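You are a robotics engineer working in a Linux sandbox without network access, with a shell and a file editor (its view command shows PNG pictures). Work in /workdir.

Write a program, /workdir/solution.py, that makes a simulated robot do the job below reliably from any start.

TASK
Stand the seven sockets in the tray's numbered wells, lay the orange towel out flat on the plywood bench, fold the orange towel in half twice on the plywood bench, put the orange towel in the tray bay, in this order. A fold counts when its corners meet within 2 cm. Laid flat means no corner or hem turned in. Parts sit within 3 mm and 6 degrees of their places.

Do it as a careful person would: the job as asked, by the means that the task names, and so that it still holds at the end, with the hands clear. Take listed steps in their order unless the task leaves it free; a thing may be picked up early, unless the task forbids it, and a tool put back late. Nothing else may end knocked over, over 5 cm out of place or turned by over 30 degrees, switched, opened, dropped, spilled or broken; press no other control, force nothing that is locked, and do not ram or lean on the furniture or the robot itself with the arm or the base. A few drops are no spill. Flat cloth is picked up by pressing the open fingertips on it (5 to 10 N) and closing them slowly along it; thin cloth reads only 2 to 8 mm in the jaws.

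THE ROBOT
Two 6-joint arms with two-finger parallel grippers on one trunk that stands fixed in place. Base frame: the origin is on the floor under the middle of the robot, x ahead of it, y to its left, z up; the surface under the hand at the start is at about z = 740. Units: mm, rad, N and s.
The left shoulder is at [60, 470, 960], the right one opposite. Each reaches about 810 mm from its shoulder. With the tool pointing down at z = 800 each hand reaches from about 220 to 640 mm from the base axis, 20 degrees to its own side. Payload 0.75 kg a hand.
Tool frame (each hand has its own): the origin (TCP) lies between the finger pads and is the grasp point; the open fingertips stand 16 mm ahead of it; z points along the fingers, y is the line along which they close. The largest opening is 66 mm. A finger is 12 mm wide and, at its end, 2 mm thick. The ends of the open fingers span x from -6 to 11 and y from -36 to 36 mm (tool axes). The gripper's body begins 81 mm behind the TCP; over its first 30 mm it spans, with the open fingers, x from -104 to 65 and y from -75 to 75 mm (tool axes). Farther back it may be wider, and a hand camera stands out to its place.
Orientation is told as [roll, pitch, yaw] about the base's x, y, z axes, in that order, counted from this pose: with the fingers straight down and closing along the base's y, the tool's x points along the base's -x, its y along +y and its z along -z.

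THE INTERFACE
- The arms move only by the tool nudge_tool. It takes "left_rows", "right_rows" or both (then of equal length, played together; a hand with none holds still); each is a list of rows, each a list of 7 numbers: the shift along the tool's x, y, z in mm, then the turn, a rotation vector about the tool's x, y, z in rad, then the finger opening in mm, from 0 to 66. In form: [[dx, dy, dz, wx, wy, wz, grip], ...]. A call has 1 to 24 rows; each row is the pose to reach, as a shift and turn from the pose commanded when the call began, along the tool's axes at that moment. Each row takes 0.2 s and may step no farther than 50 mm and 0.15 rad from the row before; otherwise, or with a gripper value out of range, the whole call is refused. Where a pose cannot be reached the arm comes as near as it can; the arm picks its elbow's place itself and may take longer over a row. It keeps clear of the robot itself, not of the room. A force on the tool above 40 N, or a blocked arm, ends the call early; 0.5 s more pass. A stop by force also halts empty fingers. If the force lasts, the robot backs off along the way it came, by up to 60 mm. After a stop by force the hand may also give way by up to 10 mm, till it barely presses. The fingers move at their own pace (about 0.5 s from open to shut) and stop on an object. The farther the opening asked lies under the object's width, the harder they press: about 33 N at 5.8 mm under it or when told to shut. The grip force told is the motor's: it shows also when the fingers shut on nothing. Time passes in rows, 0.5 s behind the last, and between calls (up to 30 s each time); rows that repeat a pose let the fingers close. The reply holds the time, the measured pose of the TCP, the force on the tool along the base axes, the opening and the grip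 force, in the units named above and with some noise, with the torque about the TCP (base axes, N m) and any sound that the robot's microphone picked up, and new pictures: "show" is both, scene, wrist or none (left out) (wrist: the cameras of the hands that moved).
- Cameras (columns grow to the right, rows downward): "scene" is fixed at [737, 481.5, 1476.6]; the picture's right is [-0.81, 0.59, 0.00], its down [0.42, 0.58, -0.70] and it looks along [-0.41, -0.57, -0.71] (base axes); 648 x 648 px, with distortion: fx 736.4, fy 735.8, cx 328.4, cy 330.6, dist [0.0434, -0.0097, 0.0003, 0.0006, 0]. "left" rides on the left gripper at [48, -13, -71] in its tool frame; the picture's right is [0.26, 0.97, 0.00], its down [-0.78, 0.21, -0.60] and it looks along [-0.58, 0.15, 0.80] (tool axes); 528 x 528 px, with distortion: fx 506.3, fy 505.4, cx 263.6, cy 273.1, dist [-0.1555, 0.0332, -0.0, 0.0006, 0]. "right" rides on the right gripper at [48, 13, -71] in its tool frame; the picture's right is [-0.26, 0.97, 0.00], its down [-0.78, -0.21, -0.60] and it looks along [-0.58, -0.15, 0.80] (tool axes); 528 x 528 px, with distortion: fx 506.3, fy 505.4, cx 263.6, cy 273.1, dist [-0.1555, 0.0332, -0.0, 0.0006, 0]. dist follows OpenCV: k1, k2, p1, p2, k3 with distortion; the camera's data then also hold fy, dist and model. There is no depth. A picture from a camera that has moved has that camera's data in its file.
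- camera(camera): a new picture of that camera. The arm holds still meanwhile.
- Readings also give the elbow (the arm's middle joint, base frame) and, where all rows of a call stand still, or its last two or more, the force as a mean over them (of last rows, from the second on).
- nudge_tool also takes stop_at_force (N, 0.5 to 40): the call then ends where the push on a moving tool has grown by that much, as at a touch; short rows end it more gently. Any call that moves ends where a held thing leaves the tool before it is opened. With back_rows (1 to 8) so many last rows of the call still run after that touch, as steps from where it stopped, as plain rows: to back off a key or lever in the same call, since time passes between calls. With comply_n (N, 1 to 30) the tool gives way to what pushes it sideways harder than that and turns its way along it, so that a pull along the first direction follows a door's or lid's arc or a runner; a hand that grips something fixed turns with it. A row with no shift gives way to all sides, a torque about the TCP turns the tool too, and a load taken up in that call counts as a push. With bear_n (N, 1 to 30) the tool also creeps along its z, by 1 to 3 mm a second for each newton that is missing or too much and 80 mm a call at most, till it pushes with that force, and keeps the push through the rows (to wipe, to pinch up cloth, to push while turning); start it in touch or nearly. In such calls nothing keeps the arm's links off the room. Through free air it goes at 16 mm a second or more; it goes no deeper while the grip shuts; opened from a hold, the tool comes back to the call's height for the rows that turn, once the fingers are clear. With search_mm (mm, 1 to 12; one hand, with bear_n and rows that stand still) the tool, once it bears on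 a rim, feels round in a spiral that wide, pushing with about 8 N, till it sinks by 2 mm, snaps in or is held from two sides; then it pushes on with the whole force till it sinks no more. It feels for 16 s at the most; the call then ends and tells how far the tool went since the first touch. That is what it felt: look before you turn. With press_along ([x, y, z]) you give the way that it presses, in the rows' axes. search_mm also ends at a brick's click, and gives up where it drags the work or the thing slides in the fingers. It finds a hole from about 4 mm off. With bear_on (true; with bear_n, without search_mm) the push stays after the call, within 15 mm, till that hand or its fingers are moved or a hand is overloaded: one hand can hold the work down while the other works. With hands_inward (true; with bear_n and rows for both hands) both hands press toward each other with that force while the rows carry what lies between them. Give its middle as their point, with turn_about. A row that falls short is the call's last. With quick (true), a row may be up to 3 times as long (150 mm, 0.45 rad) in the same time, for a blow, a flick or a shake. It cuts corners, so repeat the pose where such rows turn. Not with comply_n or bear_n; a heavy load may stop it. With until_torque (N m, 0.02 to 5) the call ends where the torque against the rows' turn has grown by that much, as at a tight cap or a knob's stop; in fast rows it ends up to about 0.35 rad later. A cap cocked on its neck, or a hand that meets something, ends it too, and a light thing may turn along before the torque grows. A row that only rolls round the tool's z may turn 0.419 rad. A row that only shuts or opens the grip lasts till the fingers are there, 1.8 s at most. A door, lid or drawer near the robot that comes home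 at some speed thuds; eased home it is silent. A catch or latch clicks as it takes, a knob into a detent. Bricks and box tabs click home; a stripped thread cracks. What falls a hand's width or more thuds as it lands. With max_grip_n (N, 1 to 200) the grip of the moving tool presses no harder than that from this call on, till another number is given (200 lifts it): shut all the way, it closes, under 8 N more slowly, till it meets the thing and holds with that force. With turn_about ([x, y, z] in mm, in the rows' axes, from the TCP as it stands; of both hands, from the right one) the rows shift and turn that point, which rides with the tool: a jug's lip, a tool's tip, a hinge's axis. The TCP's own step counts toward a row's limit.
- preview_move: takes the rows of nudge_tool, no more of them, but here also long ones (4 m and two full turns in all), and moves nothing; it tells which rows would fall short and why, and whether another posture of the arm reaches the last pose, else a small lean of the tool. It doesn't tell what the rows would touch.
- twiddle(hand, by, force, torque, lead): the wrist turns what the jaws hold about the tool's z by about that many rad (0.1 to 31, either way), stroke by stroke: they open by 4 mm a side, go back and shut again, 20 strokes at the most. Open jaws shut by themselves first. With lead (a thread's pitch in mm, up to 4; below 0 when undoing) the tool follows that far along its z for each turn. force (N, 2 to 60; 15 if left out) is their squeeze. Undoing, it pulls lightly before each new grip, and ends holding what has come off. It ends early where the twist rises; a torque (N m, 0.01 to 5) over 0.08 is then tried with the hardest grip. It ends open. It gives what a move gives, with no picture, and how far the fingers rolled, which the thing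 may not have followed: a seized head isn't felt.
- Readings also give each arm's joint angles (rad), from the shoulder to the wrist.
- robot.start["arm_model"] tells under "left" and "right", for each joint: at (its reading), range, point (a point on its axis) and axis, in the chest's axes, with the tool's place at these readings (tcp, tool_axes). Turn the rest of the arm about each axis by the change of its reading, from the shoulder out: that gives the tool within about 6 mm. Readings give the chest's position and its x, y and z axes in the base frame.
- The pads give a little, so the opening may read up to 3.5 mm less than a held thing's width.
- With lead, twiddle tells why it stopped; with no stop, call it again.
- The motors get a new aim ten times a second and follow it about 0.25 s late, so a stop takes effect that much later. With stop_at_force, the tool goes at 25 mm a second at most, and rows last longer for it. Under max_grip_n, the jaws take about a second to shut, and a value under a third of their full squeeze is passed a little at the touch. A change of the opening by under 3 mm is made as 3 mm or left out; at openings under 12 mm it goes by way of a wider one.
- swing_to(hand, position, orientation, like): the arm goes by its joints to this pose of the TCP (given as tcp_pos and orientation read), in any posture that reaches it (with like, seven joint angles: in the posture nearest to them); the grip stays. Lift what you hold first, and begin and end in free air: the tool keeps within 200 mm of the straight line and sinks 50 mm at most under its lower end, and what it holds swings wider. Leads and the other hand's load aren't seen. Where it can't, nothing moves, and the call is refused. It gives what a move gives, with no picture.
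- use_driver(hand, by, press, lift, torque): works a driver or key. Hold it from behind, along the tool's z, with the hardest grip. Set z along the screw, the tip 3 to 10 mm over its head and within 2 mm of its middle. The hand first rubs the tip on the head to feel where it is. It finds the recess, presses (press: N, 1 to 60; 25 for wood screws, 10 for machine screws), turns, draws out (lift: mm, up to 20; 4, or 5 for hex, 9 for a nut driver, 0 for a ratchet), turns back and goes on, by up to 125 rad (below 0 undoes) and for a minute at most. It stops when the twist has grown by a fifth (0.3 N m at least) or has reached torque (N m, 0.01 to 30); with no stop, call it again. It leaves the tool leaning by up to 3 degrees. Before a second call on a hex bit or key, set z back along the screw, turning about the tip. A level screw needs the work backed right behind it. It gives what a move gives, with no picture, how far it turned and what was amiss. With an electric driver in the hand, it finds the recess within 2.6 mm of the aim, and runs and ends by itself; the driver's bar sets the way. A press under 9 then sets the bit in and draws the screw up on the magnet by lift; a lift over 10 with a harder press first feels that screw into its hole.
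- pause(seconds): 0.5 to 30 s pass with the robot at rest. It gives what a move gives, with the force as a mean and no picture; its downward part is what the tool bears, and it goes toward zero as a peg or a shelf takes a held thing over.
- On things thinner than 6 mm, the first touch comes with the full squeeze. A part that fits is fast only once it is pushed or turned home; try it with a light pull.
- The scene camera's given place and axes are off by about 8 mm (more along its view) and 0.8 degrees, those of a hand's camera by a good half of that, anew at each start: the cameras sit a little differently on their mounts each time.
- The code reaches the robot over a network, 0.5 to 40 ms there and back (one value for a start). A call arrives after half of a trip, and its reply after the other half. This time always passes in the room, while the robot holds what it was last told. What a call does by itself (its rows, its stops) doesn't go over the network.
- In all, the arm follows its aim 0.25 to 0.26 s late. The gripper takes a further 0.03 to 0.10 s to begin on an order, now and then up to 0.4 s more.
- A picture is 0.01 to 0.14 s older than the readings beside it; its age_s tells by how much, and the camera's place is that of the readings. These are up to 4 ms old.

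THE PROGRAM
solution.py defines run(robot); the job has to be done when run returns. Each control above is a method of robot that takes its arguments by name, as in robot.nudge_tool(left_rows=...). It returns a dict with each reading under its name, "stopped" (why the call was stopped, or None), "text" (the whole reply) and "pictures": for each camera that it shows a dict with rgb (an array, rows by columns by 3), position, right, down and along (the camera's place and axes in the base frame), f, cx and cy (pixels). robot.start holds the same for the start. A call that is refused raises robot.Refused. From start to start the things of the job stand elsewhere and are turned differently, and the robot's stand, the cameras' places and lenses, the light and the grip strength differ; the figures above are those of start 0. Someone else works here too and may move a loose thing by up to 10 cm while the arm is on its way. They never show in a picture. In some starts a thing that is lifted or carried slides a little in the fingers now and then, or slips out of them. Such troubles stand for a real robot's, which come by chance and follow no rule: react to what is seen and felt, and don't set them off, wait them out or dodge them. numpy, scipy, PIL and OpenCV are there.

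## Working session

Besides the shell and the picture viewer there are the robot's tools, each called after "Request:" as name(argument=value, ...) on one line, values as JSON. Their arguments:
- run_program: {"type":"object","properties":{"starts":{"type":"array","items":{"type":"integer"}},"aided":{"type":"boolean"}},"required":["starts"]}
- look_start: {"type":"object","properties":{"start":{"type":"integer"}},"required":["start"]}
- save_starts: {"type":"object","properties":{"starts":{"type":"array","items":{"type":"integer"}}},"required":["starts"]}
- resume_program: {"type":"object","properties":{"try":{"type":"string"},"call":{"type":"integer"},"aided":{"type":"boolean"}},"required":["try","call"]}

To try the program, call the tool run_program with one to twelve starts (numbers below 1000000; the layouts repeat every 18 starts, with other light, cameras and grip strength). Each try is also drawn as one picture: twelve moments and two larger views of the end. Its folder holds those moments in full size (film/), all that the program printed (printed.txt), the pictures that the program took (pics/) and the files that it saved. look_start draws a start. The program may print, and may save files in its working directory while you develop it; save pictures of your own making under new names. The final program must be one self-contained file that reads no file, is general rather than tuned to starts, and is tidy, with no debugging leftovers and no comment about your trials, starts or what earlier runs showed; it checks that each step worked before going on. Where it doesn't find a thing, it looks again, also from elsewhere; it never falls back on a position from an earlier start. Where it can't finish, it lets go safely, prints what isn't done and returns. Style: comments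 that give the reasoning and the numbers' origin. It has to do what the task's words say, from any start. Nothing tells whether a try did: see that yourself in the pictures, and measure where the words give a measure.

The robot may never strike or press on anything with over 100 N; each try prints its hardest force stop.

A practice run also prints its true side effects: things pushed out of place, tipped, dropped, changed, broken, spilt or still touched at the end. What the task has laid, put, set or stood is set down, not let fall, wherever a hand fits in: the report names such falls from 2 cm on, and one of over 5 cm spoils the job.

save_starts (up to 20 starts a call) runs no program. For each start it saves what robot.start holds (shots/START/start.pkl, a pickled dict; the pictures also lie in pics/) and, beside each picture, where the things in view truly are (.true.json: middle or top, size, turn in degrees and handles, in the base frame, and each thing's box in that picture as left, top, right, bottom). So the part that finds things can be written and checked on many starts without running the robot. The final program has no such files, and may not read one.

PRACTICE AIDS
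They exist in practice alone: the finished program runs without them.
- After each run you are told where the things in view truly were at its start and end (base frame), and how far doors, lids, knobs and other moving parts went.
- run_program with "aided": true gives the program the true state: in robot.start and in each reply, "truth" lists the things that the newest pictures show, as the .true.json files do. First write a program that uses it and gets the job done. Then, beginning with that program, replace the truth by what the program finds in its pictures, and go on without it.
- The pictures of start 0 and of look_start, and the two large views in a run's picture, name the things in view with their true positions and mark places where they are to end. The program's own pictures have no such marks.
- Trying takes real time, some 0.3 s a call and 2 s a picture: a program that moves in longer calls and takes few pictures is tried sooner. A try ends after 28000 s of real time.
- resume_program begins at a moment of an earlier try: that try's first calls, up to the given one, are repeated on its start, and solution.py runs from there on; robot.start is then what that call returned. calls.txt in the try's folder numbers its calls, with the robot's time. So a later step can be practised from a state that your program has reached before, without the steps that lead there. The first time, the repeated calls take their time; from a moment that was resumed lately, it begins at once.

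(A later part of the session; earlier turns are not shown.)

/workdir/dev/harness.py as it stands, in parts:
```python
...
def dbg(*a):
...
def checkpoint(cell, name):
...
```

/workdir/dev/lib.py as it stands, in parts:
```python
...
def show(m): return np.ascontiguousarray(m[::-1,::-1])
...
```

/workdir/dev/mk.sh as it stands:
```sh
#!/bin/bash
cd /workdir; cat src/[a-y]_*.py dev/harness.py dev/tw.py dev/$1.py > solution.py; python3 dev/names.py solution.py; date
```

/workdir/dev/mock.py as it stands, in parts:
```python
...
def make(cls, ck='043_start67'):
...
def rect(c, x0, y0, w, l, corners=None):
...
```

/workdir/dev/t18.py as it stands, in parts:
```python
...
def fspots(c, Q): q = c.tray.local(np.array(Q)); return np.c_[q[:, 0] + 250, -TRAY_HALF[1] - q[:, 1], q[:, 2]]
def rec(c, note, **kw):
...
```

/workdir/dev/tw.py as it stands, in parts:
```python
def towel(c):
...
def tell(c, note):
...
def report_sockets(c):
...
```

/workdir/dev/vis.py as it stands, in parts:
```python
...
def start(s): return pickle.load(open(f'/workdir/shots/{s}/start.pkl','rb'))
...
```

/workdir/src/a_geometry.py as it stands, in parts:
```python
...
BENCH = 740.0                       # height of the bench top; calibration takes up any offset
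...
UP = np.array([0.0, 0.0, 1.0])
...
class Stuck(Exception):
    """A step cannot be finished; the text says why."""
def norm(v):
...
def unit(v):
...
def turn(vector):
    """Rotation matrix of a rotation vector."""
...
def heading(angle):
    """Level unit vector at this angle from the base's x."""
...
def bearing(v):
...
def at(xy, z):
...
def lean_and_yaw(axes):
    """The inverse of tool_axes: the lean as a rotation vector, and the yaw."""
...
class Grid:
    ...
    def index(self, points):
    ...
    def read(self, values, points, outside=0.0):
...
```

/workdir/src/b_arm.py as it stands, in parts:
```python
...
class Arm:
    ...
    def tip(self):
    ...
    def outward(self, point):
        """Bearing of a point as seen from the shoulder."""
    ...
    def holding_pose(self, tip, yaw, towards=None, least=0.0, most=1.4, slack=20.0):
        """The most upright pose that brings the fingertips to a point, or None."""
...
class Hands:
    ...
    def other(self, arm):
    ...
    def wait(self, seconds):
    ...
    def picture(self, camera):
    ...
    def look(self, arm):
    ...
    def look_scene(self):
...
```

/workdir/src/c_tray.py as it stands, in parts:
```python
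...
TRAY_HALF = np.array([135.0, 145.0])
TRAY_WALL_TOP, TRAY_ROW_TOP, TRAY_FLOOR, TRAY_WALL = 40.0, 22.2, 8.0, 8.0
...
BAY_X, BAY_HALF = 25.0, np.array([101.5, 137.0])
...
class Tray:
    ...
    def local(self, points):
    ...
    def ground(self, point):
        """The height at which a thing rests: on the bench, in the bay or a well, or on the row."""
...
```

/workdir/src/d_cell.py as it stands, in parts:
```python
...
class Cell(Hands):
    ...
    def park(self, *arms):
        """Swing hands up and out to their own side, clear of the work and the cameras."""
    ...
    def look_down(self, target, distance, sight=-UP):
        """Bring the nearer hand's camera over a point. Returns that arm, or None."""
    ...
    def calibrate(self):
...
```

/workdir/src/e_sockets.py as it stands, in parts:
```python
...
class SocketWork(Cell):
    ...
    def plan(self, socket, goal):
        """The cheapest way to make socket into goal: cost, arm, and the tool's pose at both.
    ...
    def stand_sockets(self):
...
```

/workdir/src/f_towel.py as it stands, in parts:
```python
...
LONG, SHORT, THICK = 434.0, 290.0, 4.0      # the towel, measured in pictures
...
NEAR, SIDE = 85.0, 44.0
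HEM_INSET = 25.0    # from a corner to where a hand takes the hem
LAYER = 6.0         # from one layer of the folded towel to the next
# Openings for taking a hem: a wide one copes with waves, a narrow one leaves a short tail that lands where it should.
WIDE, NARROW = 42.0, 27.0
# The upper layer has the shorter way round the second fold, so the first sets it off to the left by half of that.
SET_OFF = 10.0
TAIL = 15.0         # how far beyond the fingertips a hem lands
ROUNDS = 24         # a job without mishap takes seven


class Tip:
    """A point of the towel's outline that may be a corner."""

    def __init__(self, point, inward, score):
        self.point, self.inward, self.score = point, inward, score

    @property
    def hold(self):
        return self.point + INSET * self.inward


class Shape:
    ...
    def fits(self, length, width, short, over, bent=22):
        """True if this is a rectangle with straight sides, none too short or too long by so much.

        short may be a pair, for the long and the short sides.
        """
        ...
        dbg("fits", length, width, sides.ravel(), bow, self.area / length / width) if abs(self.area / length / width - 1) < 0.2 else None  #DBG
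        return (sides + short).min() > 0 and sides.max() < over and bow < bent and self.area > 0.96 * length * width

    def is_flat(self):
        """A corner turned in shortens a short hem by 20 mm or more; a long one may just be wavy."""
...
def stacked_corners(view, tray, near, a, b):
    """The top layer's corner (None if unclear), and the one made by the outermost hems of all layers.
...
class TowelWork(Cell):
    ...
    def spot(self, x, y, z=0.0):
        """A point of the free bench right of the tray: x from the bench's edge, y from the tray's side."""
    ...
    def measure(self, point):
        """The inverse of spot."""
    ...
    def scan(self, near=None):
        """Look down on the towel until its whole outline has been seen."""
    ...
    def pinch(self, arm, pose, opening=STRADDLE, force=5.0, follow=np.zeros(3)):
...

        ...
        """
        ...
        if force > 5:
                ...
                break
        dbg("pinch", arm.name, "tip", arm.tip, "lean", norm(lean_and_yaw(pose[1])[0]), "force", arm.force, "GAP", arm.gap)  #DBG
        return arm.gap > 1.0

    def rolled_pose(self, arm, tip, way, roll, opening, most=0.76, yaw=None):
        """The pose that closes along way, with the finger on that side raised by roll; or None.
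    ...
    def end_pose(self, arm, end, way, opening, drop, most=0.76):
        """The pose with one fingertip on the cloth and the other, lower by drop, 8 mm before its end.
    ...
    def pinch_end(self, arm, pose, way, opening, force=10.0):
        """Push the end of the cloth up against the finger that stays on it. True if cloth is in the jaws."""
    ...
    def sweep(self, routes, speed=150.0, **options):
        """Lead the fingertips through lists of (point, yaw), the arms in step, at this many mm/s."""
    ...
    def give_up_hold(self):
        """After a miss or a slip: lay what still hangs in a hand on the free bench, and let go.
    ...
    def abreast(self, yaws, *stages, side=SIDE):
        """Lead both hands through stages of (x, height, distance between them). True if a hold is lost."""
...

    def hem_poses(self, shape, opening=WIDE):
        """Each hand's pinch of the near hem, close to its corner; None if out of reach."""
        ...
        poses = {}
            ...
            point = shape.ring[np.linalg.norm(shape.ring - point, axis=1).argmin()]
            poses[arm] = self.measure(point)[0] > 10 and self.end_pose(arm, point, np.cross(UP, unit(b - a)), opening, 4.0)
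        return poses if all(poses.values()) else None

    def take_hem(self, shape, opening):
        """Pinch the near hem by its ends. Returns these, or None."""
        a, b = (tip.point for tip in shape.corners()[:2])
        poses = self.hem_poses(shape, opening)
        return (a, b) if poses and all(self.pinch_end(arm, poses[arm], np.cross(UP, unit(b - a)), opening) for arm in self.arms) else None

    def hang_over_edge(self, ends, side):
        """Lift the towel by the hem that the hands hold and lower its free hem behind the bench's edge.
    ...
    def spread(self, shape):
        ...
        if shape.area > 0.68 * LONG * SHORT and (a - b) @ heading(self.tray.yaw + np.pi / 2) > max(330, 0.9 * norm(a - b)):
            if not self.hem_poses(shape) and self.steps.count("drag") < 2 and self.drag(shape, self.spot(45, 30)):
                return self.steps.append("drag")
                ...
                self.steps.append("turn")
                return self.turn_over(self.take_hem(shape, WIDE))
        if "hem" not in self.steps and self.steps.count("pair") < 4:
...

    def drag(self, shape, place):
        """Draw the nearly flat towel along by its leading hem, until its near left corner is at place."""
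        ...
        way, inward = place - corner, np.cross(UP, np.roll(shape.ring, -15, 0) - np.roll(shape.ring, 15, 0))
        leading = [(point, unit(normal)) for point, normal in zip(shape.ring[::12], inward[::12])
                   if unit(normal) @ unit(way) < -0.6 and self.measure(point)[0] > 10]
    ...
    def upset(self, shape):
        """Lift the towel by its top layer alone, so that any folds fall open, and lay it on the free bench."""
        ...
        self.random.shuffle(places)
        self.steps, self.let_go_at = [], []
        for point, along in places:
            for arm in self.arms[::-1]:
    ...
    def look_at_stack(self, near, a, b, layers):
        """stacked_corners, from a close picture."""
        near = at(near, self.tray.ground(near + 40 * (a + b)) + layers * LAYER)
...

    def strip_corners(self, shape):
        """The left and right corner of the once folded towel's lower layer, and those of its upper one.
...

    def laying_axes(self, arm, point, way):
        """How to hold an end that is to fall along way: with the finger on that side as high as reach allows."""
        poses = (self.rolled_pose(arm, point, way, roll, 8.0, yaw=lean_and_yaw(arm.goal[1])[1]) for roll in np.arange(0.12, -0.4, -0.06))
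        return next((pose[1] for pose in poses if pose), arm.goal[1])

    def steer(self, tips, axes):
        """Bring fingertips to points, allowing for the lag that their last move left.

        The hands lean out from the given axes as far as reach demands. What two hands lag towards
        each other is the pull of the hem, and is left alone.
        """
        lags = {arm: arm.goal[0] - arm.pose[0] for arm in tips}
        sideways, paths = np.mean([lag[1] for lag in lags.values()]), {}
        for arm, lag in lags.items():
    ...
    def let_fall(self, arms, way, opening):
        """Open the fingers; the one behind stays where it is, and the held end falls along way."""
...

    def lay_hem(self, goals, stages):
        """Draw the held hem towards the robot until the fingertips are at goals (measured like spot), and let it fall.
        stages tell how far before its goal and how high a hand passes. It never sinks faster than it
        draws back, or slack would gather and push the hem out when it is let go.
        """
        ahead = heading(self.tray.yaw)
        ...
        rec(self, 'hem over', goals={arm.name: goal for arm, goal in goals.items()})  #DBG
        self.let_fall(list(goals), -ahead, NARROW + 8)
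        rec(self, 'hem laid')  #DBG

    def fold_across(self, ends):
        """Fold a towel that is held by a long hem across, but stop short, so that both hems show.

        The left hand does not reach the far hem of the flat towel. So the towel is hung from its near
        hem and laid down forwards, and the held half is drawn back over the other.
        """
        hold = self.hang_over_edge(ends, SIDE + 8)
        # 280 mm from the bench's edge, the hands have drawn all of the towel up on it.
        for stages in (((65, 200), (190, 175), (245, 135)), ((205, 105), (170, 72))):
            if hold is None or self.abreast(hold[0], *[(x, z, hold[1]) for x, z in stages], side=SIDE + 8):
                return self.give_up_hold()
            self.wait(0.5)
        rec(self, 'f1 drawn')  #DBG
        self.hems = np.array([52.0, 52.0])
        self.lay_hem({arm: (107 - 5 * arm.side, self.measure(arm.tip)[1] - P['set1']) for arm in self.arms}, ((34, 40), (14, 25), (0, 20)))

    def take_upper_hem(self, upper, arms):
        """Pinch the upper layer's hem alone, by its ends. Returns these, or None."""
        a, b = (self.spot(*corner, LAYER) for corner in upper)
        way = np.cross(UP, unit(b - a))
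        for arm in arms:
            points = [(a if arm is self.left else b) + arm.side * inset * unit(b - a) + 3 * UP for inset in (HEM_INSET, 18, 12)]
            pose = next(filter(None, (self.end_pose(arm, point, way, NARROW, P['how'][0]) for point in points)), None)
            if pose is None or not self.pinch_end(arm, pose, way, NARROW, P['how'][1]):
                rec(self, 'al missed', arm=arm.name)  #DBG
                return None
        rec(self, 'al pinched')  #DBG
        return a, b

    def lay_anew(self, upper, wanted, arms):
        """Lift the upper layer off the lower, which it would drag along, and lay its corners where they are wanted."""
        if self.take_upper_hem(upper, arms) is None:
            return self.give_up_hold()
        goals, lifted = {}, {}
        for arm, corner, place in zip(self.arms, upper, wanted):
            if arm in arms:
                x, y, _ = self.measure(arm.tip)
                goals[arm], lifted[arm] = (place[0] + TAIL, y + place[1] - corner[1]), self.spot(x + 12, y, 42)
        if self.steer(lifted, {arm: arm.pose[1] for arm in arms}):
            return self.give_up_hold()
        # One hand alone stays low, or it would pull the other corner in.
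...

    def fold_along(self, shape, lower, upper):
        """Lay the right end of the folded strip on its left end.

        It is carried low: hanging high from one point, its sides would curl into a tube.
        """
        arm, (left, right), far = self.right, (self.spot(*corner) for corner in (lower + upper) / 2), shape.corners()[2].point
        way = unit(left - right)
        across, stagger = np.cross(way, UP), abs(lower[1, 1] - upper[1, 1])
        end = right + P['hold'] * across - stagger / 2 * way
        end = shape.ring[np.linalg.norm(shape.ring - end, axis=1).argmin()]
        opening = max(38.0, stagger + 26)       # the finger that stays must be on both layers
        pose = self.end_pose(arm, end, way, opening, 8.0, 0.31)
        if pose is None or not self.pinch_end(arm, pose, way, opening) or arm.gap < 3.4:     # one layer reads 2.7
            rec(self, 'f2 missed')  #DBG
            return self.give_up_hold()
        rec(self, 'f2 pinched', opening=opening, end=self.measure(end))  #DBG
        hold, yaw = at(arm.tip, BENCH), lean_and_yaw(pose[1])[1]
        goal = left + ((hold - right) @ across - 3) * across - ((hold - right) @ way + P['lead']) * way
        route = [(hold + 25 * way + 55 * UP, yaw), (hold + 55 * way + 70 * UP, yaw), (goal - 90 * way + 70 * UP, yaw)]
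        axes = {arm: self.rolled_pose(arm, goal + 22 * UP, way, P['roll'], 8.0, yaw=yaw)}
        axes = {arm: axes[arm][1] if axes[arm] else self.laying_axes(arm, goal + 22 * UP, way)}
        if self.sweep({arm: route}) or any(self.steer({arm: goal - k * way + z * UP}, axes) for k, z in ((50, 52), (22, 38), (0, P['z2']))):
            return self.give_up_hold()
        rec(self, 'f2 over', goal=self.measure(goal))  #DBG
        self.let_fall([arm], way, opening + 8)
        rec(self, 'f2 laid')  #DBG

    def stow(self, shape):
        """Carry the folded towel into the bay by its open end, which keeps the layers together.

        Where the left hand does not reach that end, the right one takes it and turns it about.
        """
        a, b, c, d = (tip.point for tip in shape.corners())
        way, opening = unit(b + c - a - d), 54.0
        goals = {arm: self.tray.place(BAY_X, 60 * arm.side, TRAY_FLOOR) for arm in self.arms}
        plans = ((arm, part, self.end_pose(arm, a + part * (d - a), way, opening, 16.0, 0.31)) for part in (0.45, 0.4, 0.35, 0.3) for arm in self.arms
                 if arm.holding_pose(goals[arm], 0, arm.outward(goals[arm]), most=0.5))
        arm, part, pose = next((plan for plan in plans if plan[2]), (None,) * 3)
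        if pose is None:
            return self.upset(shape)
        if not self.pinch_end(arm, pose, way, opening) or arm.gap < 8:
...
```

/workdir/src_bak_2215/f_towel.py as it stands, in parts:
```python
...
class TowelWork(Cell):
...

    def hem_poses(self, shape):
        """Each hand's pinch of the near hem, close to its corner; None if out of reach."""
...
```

View /tmp/o.png

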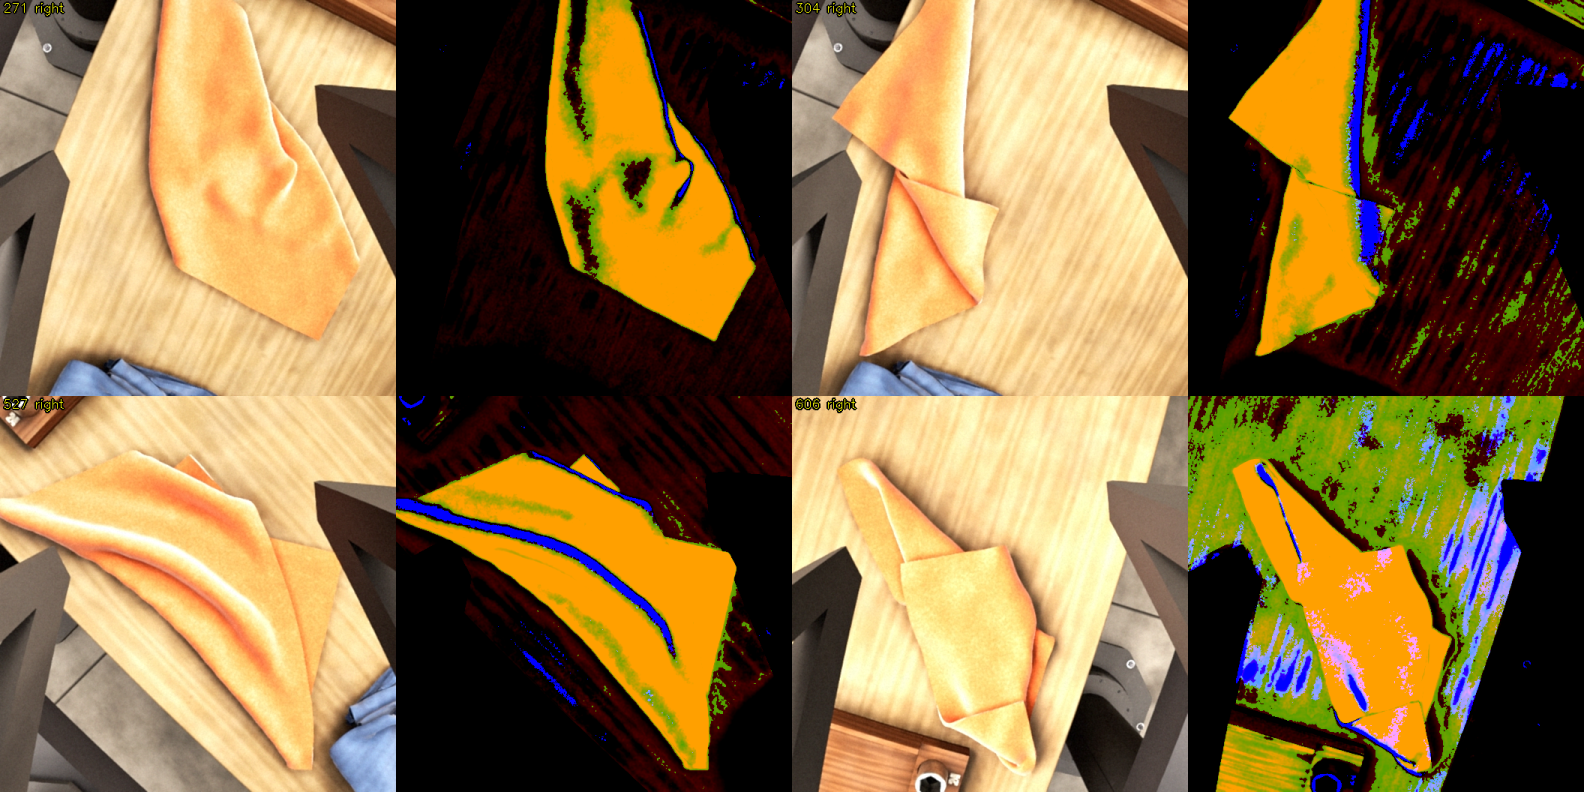

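```bash
cd /workdir/dev; cat > b2.py <<'E'
import glob,cv2,numpy as np,re,os
seen={}
for d in sorted(glob.glob('/workdir/runs/*_start*'))+sorted(glob.glob('/workdir/shots/*')):
    s=int(re.findall(r'(\d+)$',d)[0])
    if s in seen: continue
    out=[]
    for cam in ('right','left'):
        f=sorted(glob.glob(f'{d}/pics/*{cam}.png'))[:6]
        if not f: break
        px=np.vstack([cv2.imread(x)[::4,::4,::-1].reshape(-1,3) for x in f]).astype(float)
        w=px[(px[:,0]>px[:,2]+25)&(px[:,1]>0.72*px[:,0])&(px[:,0]>70)]
        out.append(np.median(w,0).astype(int).tolist() if len(w) else None)
    if len(out)==2: seen[s]=out
for s,o in sorted(seen.items(),key=lambda k:-(k[1][0] or [0,0])[1])[:14]: print(s,o)
print(len(seen), np.percentile([o[0][1] for o in seen.values()],[5,25,50,75,95]))
E
python3 b2.py
```

```text
97 [[252, 195, 128], [231, 177, 115]]
115 [[230, 185, 123], [199, 156, 104]]
74 [[209, 173, 125], [224, 174, 122]]
2 [[202, 171, 122], [183, 143, 100]]
93 [[206, 164, 121], [194, 151, 112]]
57 [[205, 162, 114], [186, 145, 102]]
6 [[201, 161, 108], [191, 154, 105]]
87 [[191, 153, 116], [193, 151, 115]]
91 [[183, 153, 114], [146, 113, 81]]
23 [[187, 150, 101], [160, 126, 83]]
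32 [[190, 150, 104], [159, 122, 83]]
44 [[183, 147, 108], [157, 127, 94]]
104 [[175, 146, 108], [155, 126, 96]]
9 [[188, 145, 98], [202, 179, 150]]
64 [ 99.15 118.   130.   142.25 169.95]
```

```bash
cd /workdir; cp -r src src_bak_2355; python3 - <<'E'
import re
p='src/f_towel.py'; s=open(p).read()
def rep(a,b,n=1):
    global s
    assert s.count(a)==n,(a,s.count(a)); s=s.replace(a,b)
def between(a,b,new):
    global s
    i=s.index(a); j=s.index(b,i) if b else len(s); s=s[:i]+new+s[j:]
between('# Openings for taking a hem','\n\nclass Tip','''# Openings for taking a hem: a wide one copes with waves, a narrow one leaves a short tail that lands where it should.
WIDE, NARROW = 42.0, 27.0
TAIL = 15.0         # how far beyond the fingertips that tail lands
# Where the first fold lays its upper corners, from the lower ones (left and right, measured like spot).
# The upper layer has the shorter way round the second fold, so it is set off to the left by half of
# that. Cloth resists shear, so this comes with a slight turn.
SET_OFF = np.array([[5.0, -9.0], [-4.0, -11.0]])
DRIFT = np.array([[-5.0, 0.0], [-3.0, 0.0]])    # how far laying it drags the lower corners along
ATTEMPTS, SPREADS = 6, 16       # spreading mostly takes three to six steps
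''')
rep('''        dbg("pinch", arm.name, "tip", arm.tip, "lean", norm(lean_and_yaw(pose[1])[0]), "force", arm.force, "GAP", arm.gap)  #DBG
        return arm.gap > 1.0''','''        dbg("pinch", arm.name, "tip", arm.tip, "lean", norm(lean_and_yaw(pose[1])[0]), "force", arm.force, "GAP", arm.gap)  #DBG
        return 1.0 < arm.gap < opening - 4''')
rep('def hem_poses(self, shape, opening=WIDE):','def hem_poses(self, shape):')
rep('unit(b - a)), opening, 4.0)','unit(b - a)), WIDE, 4.0)')
rep('def take_hem(self, shape, opening):','def take_hem(self, shape):')
rep('poses = self.hem_poses(shape, opening)','poses = self.hem_poses(shape)')
rep('np.cross(UP, unit(b - a)), opening) for arm','np.cross(UP, unit(b - a)), WIDE) for arm')
rep('self.take_hem(shape, WIDE)','self.take_hem(shape)')
rep('''self.steps.count("drag") < 2 and self.drag(shape, self.spot(45, 30))''','''self.steps[-3:] != ["drag"] * 3 and self.drag(shape)''')
between('    def drag(self, shape, place):','        leading = [','''    def drag(self, shape):
        """Draw the nearly flat towel along by its leading hem, until both hands reach its near corners."""
        ends = np.array([tip.point for tip in shape.corners()[:2]])
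        ways = np.array([self.spot(45, 30), self.spot(45, 30 + norm(ends[1] - ends[0]))]) - ends
        # The corner that has farther to go has the say.
        corner, way = (np.average(k, 0, (ways ** 2).sum(1) + 1) for k in (ends, ways))
        inward = np.cross(UP, np.roll(shape.ring, -15, 0) - np.roll(shape.ring, 15, 0))
''')
between('    def fold_across(self, ends):','    def fold_along(','''    def fold_across(self, ends):
        """Fold a towel that is held by a long hem across, but stop short, so that both hems show. True if done.

        The left hand does not reach the far hem of the flat towel. So the towel is hung from its near
        hem and laid down forwards, and the held half is drawn back over the other.
        """
        side, ahead = SIDE + 8, heading(self.tray.yaw)
        hold = self.hang_over_edge(ends, side)
        if hold is None:
            return self.give_up_hold()
        # The upper hem must land where the left hand can take it again, the lower one about 40 mm short of that.
        upper = next((x for x in range(94, 70, -4) if self.end_pose(self.left, self.spot(x + 10, side, 9), ahead, NARROW, 3.0)), 70)
        lower, (yaws, span) = max(upper - 42, 36), hold
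        # Drawn 135 mm high, the free hem trails the fingertips by 200 mm.
        if self.abreast(yaws, (65, 200, span), (190, 175, span), (lower + 185, 145, span), side=side) or self.steer(
                {arm: self.spot(lower + 200 + 5 * arm.side, self.measure(arm.tip)[1], 135) for arm in self.arms}):
            return self.give_up_hold()
        self.wait(0.5)
        if self.abreast(yaws, (lower + 165, 108, span), (upper + 90, 76, span), side=side):
            return self.give_up_hold()
        rec(self, 'f1 drawn', lower=lower, upper=upper)  #DBG
        self.hems = np.full(2, float(lower))
        return self.lay_hem({arm: (upper + 20, self.measure(arm.tip)[1] - 4) for arm in self.arms}, ((34, 42), (14, 26), (0, 20)), WIDE)

    def take_upper_hem(self, upper):
        """Pinch the upper layer's hem alone, by its ends. True if both hands hold it."""
        a, b = (self.spot(*corner, LAYER + 3) for corner in upper)
        way = np.cross(UP, unit(b - a))
        for arm, corner in zip(self.arms, (a, b)):
            poses = (self.end_pose(arm, corner + arm.side * inset * unit(b - a), way, NARROW, P['how'][0]) for inset in (HEM_INSET, 18, 12))
            pose = next(filter(None, poses), None)
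            if pose is None or not self.pinch_end(arm, pose, way, NARROW, P['how'][1]):
                rec(self, 'al missed', arm=arm.name)  #DBG
                return False
        rec(self, 'al pinched')  #DBG
        return True

    def lay_anew(self, lower, upper):
        """Lift the upper layer off the lower, which it would drag along, and lay its corners on the lower ones."""
        rec(self, 'al start', upper=upper, lower=lower, wanted=lower + DRIFT + SET_OFF)  #DBG
        if not self.take_upper_hem(upper):
            return self.give_up_hold()
        goals, lifted = {}, {}
        for arm, corner, place in zip(self.arms, upper, lower + DRIFT + SET_OFF):
            x, y, _ = self.measure(arm.tip)
            goals[arm], lifted[arm] = (place[0] + TAIL, y + place[1] - corner[1]), self.spot(x + 12, y, 42)
        if self.steer(lifted):
            return self.give_up_hold()
        self.hems = lower[:, 0] + DRIFT[:, 0]
        return self.lay_hem(goals, P['path'], NARROW)

''')
rep('def steer(self, tips, axes):','def steer(self, tips, axes=None):')
rep('''        The hands lean out from the given axes as far as reach demands.''','''        The hands lean out from the given (or present) axes as far as reach demands.''')
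rep('''        lags = {arm: arm.goal[0] - arm.pose[0] for arm in tips}
''','''        lags, axes = {arm: arm.goal[0] - arm.pose[0] for arm in tips}, axes or {arm: arm.pose[1] for arm in tips}
''')
rep('def lay_hem(self, goals, stages):','def lay_hem(self, goals, stages, opening):')
rep('''        self.let_fall(list(goals), -ahead, NARROW + 8)
        rec(self, 'hem laid')  #DBG
''','''        self.let_fall(self.arms, -ahead, opening + 8)
        rec(self, 'hem laid')  #DBG
        return True
''')
rep('''        draws back, or slack would gather and push the hem out when it is let go.
''','''        draws back, or slack would gather and push the hem out when it is let go. True if it was not lost.
''')
rep('''    def laying_axes(self, arm, point, way):
        """How to hold an end that is to fall along way: with the finger on that side as high as reach allows."""
        poses = (self.rolled_pose(arm, point, way, roll, 8.0, yaw=lean_and_yaw(arm.goal[1])[1]) for roll in np.arange(0.12, -0.4, -0.06))
''','''    def laying_axes(self, arm, point, way, roll=0.12):
        """How to hold an end that is to fall along way: with the finger on that side raised by roll, or as near to that as may be."""
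        rolls = sorted(np.arange(-0.6, 0.13, 0.06), key=lambda other: abs(other - roll))
        poses = (self.rolled_pose(arm, point, way, other, 8.0, yaw=lean_and_yaw(arm.goal[1])[1]) for other in rolls)
''')
between('    def fold_along(',None,'''    def fold_along(self, shape, lower, upper):
        """Lay the right end of the folded strip on its left end.

        It is carried low: hanging high from one point, its sides would curl into a tube.
        """
        arm, (left, right) = self.right, (self.spot(*corner) for corner in (lower + upper) / 2)
        way = unit(left - right)
        across, stagger = np.cross(way, UP), abs(lower[1, 1] - upper[1, 1])
        end = right + 45 * across - stagger / 2 * way
        end = shape.ring[np.linalg.norm(shape.ring - end, axis=1).argmin()]
        opening = max(38.0, stagger + 26)       # the finger that stays must be on both layers
        pose = self.end_pose(arm, end, way, opening, 8.0, 0.31)
        if pose is None or not self.pinch_end(arm, pose, way, opening) or arm.gap < 3.4:     # one layer reads 2.7
            rec(self, 'f2 missed')  #DBG
            return self.give_up_hold()
        rec(self, 'f2 pinched', opening=opening, end=self.measure(end))  #DBG
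        hold, yaw = at(arm.tip, BENCH), lean_and_yaw(pose[1])[1]
        goal = left + ((hold - right) @ across - 3) * across - ((hold - right) @ way + P['lead']) * way
        if self.sweep({arm: [(hold + 25 * way + 55 * UP, yaw), (hold + 55 * way + 70 * UP, yaw), (goal - 90 * way + 70 * UP, yaw)]}):
            return self.give_up_hold()
        # Fingers that point back along the cloth bend it less, and so shift its layers less.
        axes = {arm: self.laying_axes(arm, goal + 22 * UP, way, P['roll'])}
        if any(self.steer({arm: goal - k * way + z * UP}, axes) for k, z in ((50, 52), (22, 38), (0, 30))):
            return self.give_up_hold()
        rec(self, 'f2 over', goal=self.measure(goal))  #DBG
        self.let_fall([arm], way, opening + 8)
        rec(self, 'f2 laid')  #DBG

    def stow(self, shape):
        """Carry the folded towel into the bay by its open end, which keeps the layers together.

        Where the left hand does not reach that end, the right one takes it and turns it about.
        Returns the side of the bay on which that end then lies (1: left), or None.
        """
        a, b, c, d = (tip.point for tip in shape.corners())
        way, opening = unit(b + c - a - d), P['open']
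        goals = {arm: self.tray.place(BAY_X, 72 * arm.side, TRAY_FLOOR) for arm in self.arms}
        plans = ((arm, part, self.end_pose(arm, a + part * (d - a), way, opening, 16.0, 0.31))
                 for arm in self.arms if arm.holding_pose(goals[arm], 0, arm.outward(goals[arm]), most=0.5) for part in (0.42, 0.36, 0.3))
        arm, part, pose = next((plan for plan in plans if plan[2]), (None,) * 3)
        if pose is None or not self.pinch_end(arm, pose, way, opening) or arm.gap < 8:      # four layers read 9 or more
            rec(self, 'st missed')  #DBG
            return self.give_up_hold()
        rec(self, 'st pinched', part=part)  #DBG
        goal = goals[arm] + arm.side * (part - 0.5) * (SHORT / 2) * heading(self.tray.yaw)
        hold, yaw, trailing = at(arm.tip, BENCH), lean_and_yaw(pose[1])[1], heading(self.tray.yaw - arm.side * np.pi / 2)
        route = [(hold + 30 * way + 90 * UP, yaw), (hold + 60 * way + 265 * UP, yaw)]
        yaw += bearing(trailing) - bearing(way)
        route += [(goal + 174 * trailing + 255 * UP, yaw)]
        # The fold touches down near the bay's end, and the hand comes down on an arc round it.
        arc = [(goal + k * trailing + z * UP, yaw) for k, z in ((174, 186), (152, 160), (107, 135), (67, 90), (40, 50))]
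        if self.sweep({arm: route}) or self.sweep({arm: arc}, 100):
            return self.give_up_hold()
        # Drawn along for a little, held as low as they were picked up, the layers all come taut and lie as they did.
        axes = {arm: self.laying_axes(arm, goal + 22 * UP, -trailing, P['sroll'])}
        if any(self.steer({arm: goal + k * trailing + z * UP}, axes) for k, z in ((22, 28), (0, P['sz']))):
            return self.give_up_hold()
        rec(self, 'st over')  #DBG
        self.let_fall([arm], -trailing, 46.0)
        rec(self, 'st laid')  #DBG
        return arm.side

    # ---- the steps of the job, each checked ----

    def lay_flat(self):
        """Spread the towel until it lies flat, and lay its upper half roughly on the lower. True if done."""
        self.steps, self.let_go_at = [], []
        for _ in range(SPREADS):
            shape = self.scan(self.spot(170, 230))
            dbg('STATE heap', shape.area / LONG / SHORT, self.steps)  #DBG
            if not (shape.is_flat() and self.hem_poses(shape)):
                self.spread(shape)
                continue
            self.steps, self.let_go_at, self.done = [], [], max(self.done, 1)
            rec(self, 'f1 start', outline=fspots(self, [t.point for t in shape.corners()]))  #DBG
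            if self.fold_across(self.take_hem(shape)):
                return True
        return False

    def fold_twice(self, limit):
        """Bring the first fold's corners together, and make the second fold.

        Returns the packet's outline and how far apart its corners lie, or None if a fold is spoilt.
        """
        corners = None
        for _ in range(6):
            shape = self.scan(self.spot(120, 240))
            dbg('STATE strip', shape.area / LONG / SHORT)  #DBG
            if corners and shape.fits(LONG / 2, SHORT / 2, 35, 40, 32):
                return shape, self.packet_spread(shape, *corners)
            if not shape.fits(LONG, SHORT / 2, 30, (30, 60), 40):
                break
            corners = self.strip_corners(shape)
            rec(self, 'al seen', seen=corners, outline=fspots(self, [t.point for t in shape.corners()]))  #DBG
            if corners is None:
                continue
            lower, upper = corners
            # The second fold will carry the upper right corner 21 mm farther than the lower.
            gaps = np.linalg.norm(upper - lower, axis=1), norm(upper[1] - lower[1] + [3, 21])
            dbg('OFF', (upper - lower).ravel(), gaps)  #DBG
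            if max(*gaps[0], gaps[1]) < limit and shape.fits(LONG, SHORT / 2, 30, (30, 14), 40):
                rec(self, 'f2 start')  #DBG
                self.fold_along(shape, lower, upper)
            elif (upper - lower)[:, 0].min() > -limit:
                self.lay_anew(lower, upper)
                corners = None
            else:
                break
        return None

    def packet_spread(self, shape, lower, upper):
        """How far apart the twice folded towel's corners lie.

        Those of the bottom layers lie where they did in the strip. The top one shows, and the one
        under it shows by its left hem.
        """
        ahead, leftward = heading(self.tray.yaw), heading(self.tray.yaw + np.pi / 2)
        top, outer = self.look_at_stack(shape.corners()[0].point, ahead, -leftward, 4)
        if top is None:
            return np.inf
        top, outer = self.measure(top)[:2], self.measure(outer)[:2]
        under = top[0] + upper[1, 0] - lower[1, 0], outer[1]
        corners = np.array([lower[0], upper[0], under, top])
        rec(self, 'packet seen', top=top, outer=outer, est=corners, outline=fspots(self, [t.point for t in shape.corners()]))  #DBG
        return np.linalg.norm(corners[:, None] - corners, axis=2).max()

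    def put_away(self, shape):
        """Lay the packet in the bay. Returns how far its top corner then lies from the outermost hems, or None."""
        for _ in range(3):
            side = self.stow(shape)
            shape = self.scan(self.tray.pos if side else self.spot(120, 140))
            dbg('STATE bay', shape.area / LONG / SHORT)  #DBG
            if not shape.fits(LONG / 2, SHORT / 2, 45, 40, 32):
                break
            if side:
                ahead, leftward = side * heading(self.tray.yaw), side * heading(self.tray.yaw + np.pi / 2)
                top, outer = self.look_at_stack(shape.corners()[1 - side].point, ahead, -leftward, 4)
                rec(self, 'bay seen', top=None if top is None else self.measure(top), outer=self.measure(outer), outline=fspots(self, [t.point for t in shape.corners()]))  #DBG
                # The packet's top, 30 mm over the bench, is mapped a little too large.
                inside = (np.abs(self.tray.local(shape.ring) - [BAY_X, 0, 0])[:, :2] < BAY_HALF + 12).all()
                return norm(top - outer) if inside and top is not None else None
        return None

    def handle_towel(self):
        """Spread, fold and stow the towel. A fold that is not good enough is shaken out and made anew."""
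        for attempt in range(ATTEMPTS):
            # The task allows 20 mm, and the pictures are good to about 3. The fewer attempts are left, the less is asked.
            limit = np.interp(attempt, (1, ATTEMPTS - 2, ATTEMPTS - 1), (P['limit'], 21, 45))
            packet = self.lay_flat() and self.fold_twice(limit)
            dbg('ATTEMPT', attempt, 'packet', packet and packet[1])  #DBG
            if packet and packet[1] < limit:
                spread = self.put_away(packet[0])
                dbg('ATTEMPT', attempt, 'bay', spread)  #DBG
                if spread is not None and spread < limit:
                    if max(packet[1], spread) > 21:
                        raise Stuck(f"the towel is in the bay, but its corners lie {max(packet[1], spread):.0f} mm apart")
                    return
            if attempt < ATTEMPTS - 1:
                self.upset(self.scan(self.spot(140, 100)))
        raise Stuck("the towel is not folded and in the bay")
''')
rep('''            self.steps, self.let_go_at, self.done = [], [], max(self.done, 1)
''','''            self.steps, self.let_go_at = [], []
''')
rep('''        short may be a pair, for the long and the short sides.''','''        short and over may be pairs, for the long and the short sides.''')
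rep('sides.max() < over','(sides - over).max() < 0')
open(p,'w').write(s)
E
grep -n "sides" src/f_towel.py | head -20
```

```text
68:        straight; where folds make a point, it is blunt or its sides bend.
97:        """True if this is a rectangle with straight sides, none too short or too long by so much.
99:        short and over may be pairs, for the long and the short sides.
102:        sides = np.linalg.norm(corners - np.roll(corners, -1, 0), axis=1)
103:        sides = np.roll(sides, int(sides[0] < sides[1])).reshape(2, 2) - [length, width]
106:        dbg("fits", length, width, sides.ravel(), bow, self.area / length / width) if abs(self.area / length / width - 1) < 0.2 else None  #DBG
107:        return (sides + short).min() > 0 and (sides - over).max() < 0 and bow < bent and self.area > 0.96 * length * width
499:        # What stays rolled up along a diagonal is hung from one of its sides.
706:        It is carried low: hanging high from one point, its sides would curl into a tube.
```

```bash
cd /workdir; python3 - <<'E'
p='src/f_towel.py'; s=open(p).read()
def rep(a,b,n=1):
    global s
    assert s.count(a)==n,(a,s.count(a)); s=s.replace(a,b)
def between(a,b,new):
    global s
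    i=s.index(a); j=s.index(b,i) if b else len(s); s=s[:i]+new+s[j:]
between('''        corners = None
        for _ in range(6):''','    def packet_spread','''        folded, layings = None, 0
        for _ in range(7):
            shape = self.scan(self.spot(120, 240))
            dbg('STATE strip', shape.area / LONG / SHORT)  #DBG
            if folded and shape.fits(LONG / 2, SHORT / 2, 35, 40, 32):
                return shape, self.packet_spread(shape, *folded)
            corners = shape.fits(LONG, SHORT / 2, 30, (30, 60), 40) and self.strip_corners(shape)
            rec(self, 'al seen', seen=corners, outline=fspots(self, [t.point for t in shape.corners()]))  #DBG
            if not corners:
                break
            offsets, folded = corners[1] - corners[0], None
            dbg('OFF', offsets.ravel())  #DBG
            # The upper hem can be taken alone only where it stops short of the lower.
            if offsets[:, 0].max() > 13 and layings < 3:
                layings += 1
                self.lay_anew(*corners)
            elif np.linalg.norm(offsets, axis=1).max() < limit + 2 and shape.fits(LONG, SHORT / 2, 30, (30, limit), 40):
                rec(self, 'f2 start')  #DBG
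                self.fold_along(shape, *corners)
                folded = corners
            else:
                break
        return None

''')
between('''        """stacked_corners, from a close picture."""''','    def strip_corners','''        """stacked_corners, from a close picture; from another one if that is not clear."""
        near = at(near, self.tray.ground(near + 40 * (a + b)) + layers * LAYER)
        found = None, near
        for inward, distance in ((25, 240), (25, 330), (70, 280)):
            arm = found[0] is None and self.look_down(near + inward * (a + b), distance)
            found = stacked_corners(self.look(arm), self.tray, near, a, b) if arm else found
        return found

''')
open(p,'w').write(s)
E
cat > dev/t19.py <<'E'
CAP = 1350; REC = []; P = {}; IDX = {}; RNG = []
class TimeUp(Exception): pass
def fspots(c, Q): q = c.tray.local(np.array(Q)); return np.c_[q[:, 0] + 250, -TRAY_HALF[1] - q[:, 1], q[:, 2]]
PATHS = dict(low=((60, 52), (32, 32), (12, 23), (0, 20)), steep=((55, 66), (32, 46), (13, 29), (0, 20)))
def pick_params():
    pick = lambda *o: o[RNG[0].integers(len(o))]
    P.update(pname=pick('low', 'steep'), roll=pick(-0.4, -0.58), lead=4, how=(3.0, 5.0), open=pick(46.0, 54.0), sroll=pick(-0.3, 0.0), sz=pick(15, 19), limit=26); P['path'] = PATHS[P['pname']]
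def rec(c, note, **kw):
    if note == 'f1 start': pick_params()
    T = fspots(c, tell(c, note))
    if note == 'f1 drawn':
        z = np.argsort(T[:, 2]); IDX.update(lower=z[:2][np.argsort(T[z[:2], 1])], upper=z[2:][np.argsort(T[z[2:], 1])])
    REC.append(dict(note=note, call=DEV['calls'], t=DEV['t'], T=T, idx=dict(IDX), tips=fspots(c, [a.tip for a in c.arms]), axes=[a.pose[1] for a in c.arms], gaps=[a.gap for a in c.arms], P=dict(P), **kw))
    pickle.dump(REC, open('rec.pkl', 'wb')); return T
class X(Job):
    def spread(self, shape):
        if DEV['t'] > CAP - 60: raise TimeUp
        return super().spread(shape)
    def upset(self, shape):
        if DEV['t'] > CAP - 280: raise TimeUp
        return super().upset(shape)
def experiment(robot):
    c = X(robot); c.calibrate(); RNG.append(np.random.default_rng(int(abs(robot.start['left_tcp_pos'][0]) * 10 + abs(robot.start['right_tcp_pos'][1]) * 1000))); pick_params()
    try: c.stand_sockets()
    except Stuck as e: dbg('STUCK', e)
    c.park(*c.arms); checkpoint(c, 'sockets'); c.look_scene(); report_sockets(c); errors = 0
    while errors < 2:
        try:
            c.handle_towel(); dbg('DONE'); c.upset(c.scan(c.tray.pos))
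        except TimeUp: break
        except Exception as e:
            dbg('STUCK', traceback.format_exc()); errors += 1; c.give_up_hold()
    c.give_up_hold(); c.park(*c.arms); tell(c, 'END'); report_sockets(c)
E
cat dev/mock.py; dev/mk.sh t19 && python3 -c "import solution"
```

```text
# dry run of solution.py with a perfect robot and synthetic towel outlines
import sys, os, pickle, numpy as np
os.makedirs('/tmp/mock', exist_ok=True); os.chdir('/tmp/mock'); sys.path.insert(0, '/workdir')
import solution as S
from solution import *
def make(cls, ck='043_start67'):
    n, st, tr = pickle.load(open(f'/workdir/runs/{ck}/ck_sockets.pkl', 'rb'))
    c = object.__new__(cls); c.__dict__.update({k: thaw(v) for k, v in st.items()}); c.arms = (c.left, c.right); DEV['truth'] = tr
    c.steps = []; c.let_go_at = []; c.random = np.random.default_rng(0); c.loose = []; c.mirages = []
    g = Grid(c.spot(-90, 700), c.spot(560, -330), 1.0); c.shirt = (g, np.zeros(g.shape, bool)); c.g = g
    d = pickle.load(open(f'/workdir/runs/{ck}/views.pkl', 'rb'))[-3]
    v = object.__new__(View); v.__dict__.update(d); v.rgb = cv2.imdecode(d['png'], 1); n = v.rgb.shape[0]; v.edge_maps = {}; v.free = np.ones((n, n), bool)
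    def play(paths, grips=None, **o):
        for arm, path in paths.items():
            for p in path:
                if not arm.reaches(*p, slack=0): print('   unreachable', arm.name, c.measure(p[0]).round(), sys._getframe(1).f_code.co_name); break
            g = np.broadcast_to((grips or {}).get(arm, arm.grip), len(path))[-1]
            arm.command = arm.read = arm.read_pose(*path[-1]); arm.grip = float(g); arm.gap = max(float(g), 9.0)
        DEV['t'] += 0.2 * max(len(p) for p in paths.values()) + 0.5; DEV['calls'] += 1
    c.play = play; c.look = lambda arm: v; c.look_scene = lambda: v; c.wait = lambda s: None; c.v = v
    return c
def rect(c, x0, y0, w, l, corners=None):
    q = c.tray.local(c.g.points(BENCH)); x, y = q[..., 0] + 250, -TRAY_HALF[1] - q[..., 1]
    T = DEV['truth']['call-out tray']['centre']
    DEV['truth']['orange towel']['own_corners'] = [[T[0] - 250 + a, T[1] - 145 - b, 745] for a, b in corners or ((x0, y0), (x0, y0 + l), (x0 + w, y0 + l), (x0 + w, y0))]
    return Shape(c.g, (x > x0) & (x < x0 + w) & (y > y0) & (y < y0 + l), [c.v])
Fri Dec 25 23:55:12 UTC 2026
```

```bash
cd /workdir/dev; cat > m5.py <<'E'
from mock import *
for ck in ('047_start115','047_start105','047_start101','047_start91'):
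  c=make(X,ck); print(ck,c.tray.pos); c.hems=np.array([45.,45]); RNG[:]=[np.random.default_rng(1)]; pick_params(); DEV['t']=0; n=len(REC)
  script=[(2,22,290,434),(50,30,290,434),(50,38,165,434),(45,28,145,434),(45,28,145,217),(190,-250,145,217)]
  c.scan=lambda near: rect(c,*script.pop(0))
  cs=[(np.array([[50,38],[50,472.]]),np.array([[76,34],[96,468.]])),(np.array([[45,38],[47,472.]]),np.array([[50,29],[44,461.]]))]
  c.strip_corners=lambda sh: cs.pop(0)
  c.look_at_stack=lambda near,a,b,l:(near+5*a+10*b,near)
  S.IDX.update(lower=np.array([0,1]),upper=np.array([3,2]))
  c.handle_towel(); print(round(DEV['t']),[(r['note'],r.get('part') or r.get('upper') if r['note'] in('st pinched','f1 drawn') else '') for r in REC[n:]])
  for r in REC[n:]:
    if r['note'] in('st pinched','st over','f2 over'): print('   ',r['note'],r['tips'].round().tolist(),[a[:,2].round(2).tolist() for a in r['axes']])
E
python3 m5.py; tail -5 /tmp/mock/log.txt | cut -c1-200
```

```text
047_start115 [503.2  21.6 740. ]
153 [('f1 start', ''), ('f1 drawn', 82), ('hem over', ''), ('hem laid', ''), ('al seen', ''), ('al start', ''), ('al pinched', ''), ('hem over', ''), ('hem laid', ''), ('al seen', ''), ('f2 start', ''), ('f2 pinched', ''), ('f2 over', ''), ('f2 laid', ''), ('packet seen', ''), ('st pinched', 0.42), ('st over', ''), ('st laid', ''), ('bay seen', '')]
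    f2 over [[80.0, -522.0, 274.0], [89.0, 68.0, 30.0]] [[0.24, -0.07, -0.97], [-0.0, -0.56, -0.83]]
    st pinched [[80.0, -522.0, 274.0], [106.0, 69.0, 4.0]] [[0.24, -0.07, -0.97], [0.0, -0.29, -0.96]]
    st over [[80.0, -522.0, 274.0], [287.0, -73.0, 23.0]] [[0.24, -0.07, -0.97], [0.06, 0.29, -0.95]]
047_start105 [503.2  66.3 740. ]
153 [('f1 start', ''), ('f1 drawn', 94), ('hem over', ''), ('hem laid', ''), ('al seen', ''), ('al start', ''), ('al pinched', ''), ('hem over', ''), ('hem laid', ''), ('al seen', ''), ('f2 start', ''), ('f2 pinched', ''), ('f2 over', ''), ('f2 laid', ''), ('packet seen', ''), ('st pinched', 0.42), ('st over', ''), ('st laid', ''), ('bay seen', '')]
    f2 over [[78.0, -476.0, 274.0], [89.0, 68.0, 30.0]] [[0.24, -0.07, -0.97], [-0.01, -0.56, -0.83]]
    st pinched [[78.0, -476.0, 274.0], [106.0, 69.0, 4.0]] [[0.24, -0.07, -0.97], [-0.0, -0.29, -0.96]]
    st over [[78.0, -476.0, 274.0], [287.0, -73.0, 23.0]] [[0.24, -0.07, -0.97], [0.24, 0.29, -0.93]]
047_start101 [552.2 125.3 740. ]
153 [('f1 start', ''), ('f1 drawn', 94), ('hem over', ''), ('hem laid', ''), ('al seen', ''), ('al start', ''), ('al pinched', ''), ('hem over', ''), ('hem laid', ''), ('al seen', ''), ('f2 start', ''), ('f2 pinched', ''), ('f2 over', ''), ('f2 laid', ''), ('packet seen', ''), ('st pinched', 0.42), ('st over', ''), ('st laid', ''), ('bay seen', '')]
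    f2 over [[33.0, -420.0, 274.0], [90.0, 69.0, 30.0]] [[0.24, -0.07, -0.97], [0.21, -0.55, -0.81]]
    st pinched [[106.0, 69.0, 6.0], [28.0, 378.0, 274.0]] [[0.3, -0.28, -0.91], [0.24, 0.07, -0.97]]
    st over [[263.0, -217.0, 23.0], [28.0, 378.0, 274.0]] [[0.0, -0.3, -0.96], [0.24, 0.07, -0.97]]
047_start91 [507.1 220.9 740. ]
   unreachable right [80. 45. 42.] let_fall
152 [('f1 start', ''), ('f1 drawn', 94), ('hem over', ''), ('hem laid', ''), ('al seen', ''), ('al start', ''), ('al pinched', ''), ('hem over', ''), ('hem laid', ''), ('al seen', ''), ('f2 start', ''), ('f2 pinched', ''), ('f2 over', ''), ('f2 laid', ''), ('packet seen', ''), ('st pinched', 0.42), ('st over', ''), ('st laid', ''), ('bay seen', '')]
    f2 over [[74.0, -320.0, 274.0], [89.0, 69.0, 30.0]] [[0.24, -0.07, -0.97], [0.58, -0.34, -0.74]]
    st pinched [[106.0, 69.0, 4.0], [86.0, 477.0, 274.0]] [[-0.0, -0.29, -0.96], [0.24, 0.07, -0.97]]
    st over [[263.0, -217.0, 23.0], [86.0, 477.0, 274.0]] [[-0.0, -0.3, -0.96], [0.24, 0.07, -0.97]]
[302 152s] TOWEL st laid [[45, 28, 5], [45, 245, 5], [190, 245, 5], [190, 28, 5]] open 0.28 top 805.00 tips [[263, -235, 93], [86, 477, 274]] [46.0, 66.0]
[302 152s] STATE bay 0.25
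[302 152s] fits 217.00 145.00 [-2.2 -2.3 -1.8 -1.7] 1.41 0.99
[302 152s] TOWEL bay seen [[190, -250, 5], [190, -33, 5], [335, -33, 5], [335, -250, 5]] open 0.28 top 805.00 tips [[263, -235, 93], [86, 477, 274]] [46.0, 66.0]
[302 152s] ATTEMPT 0 bay 11.18
```

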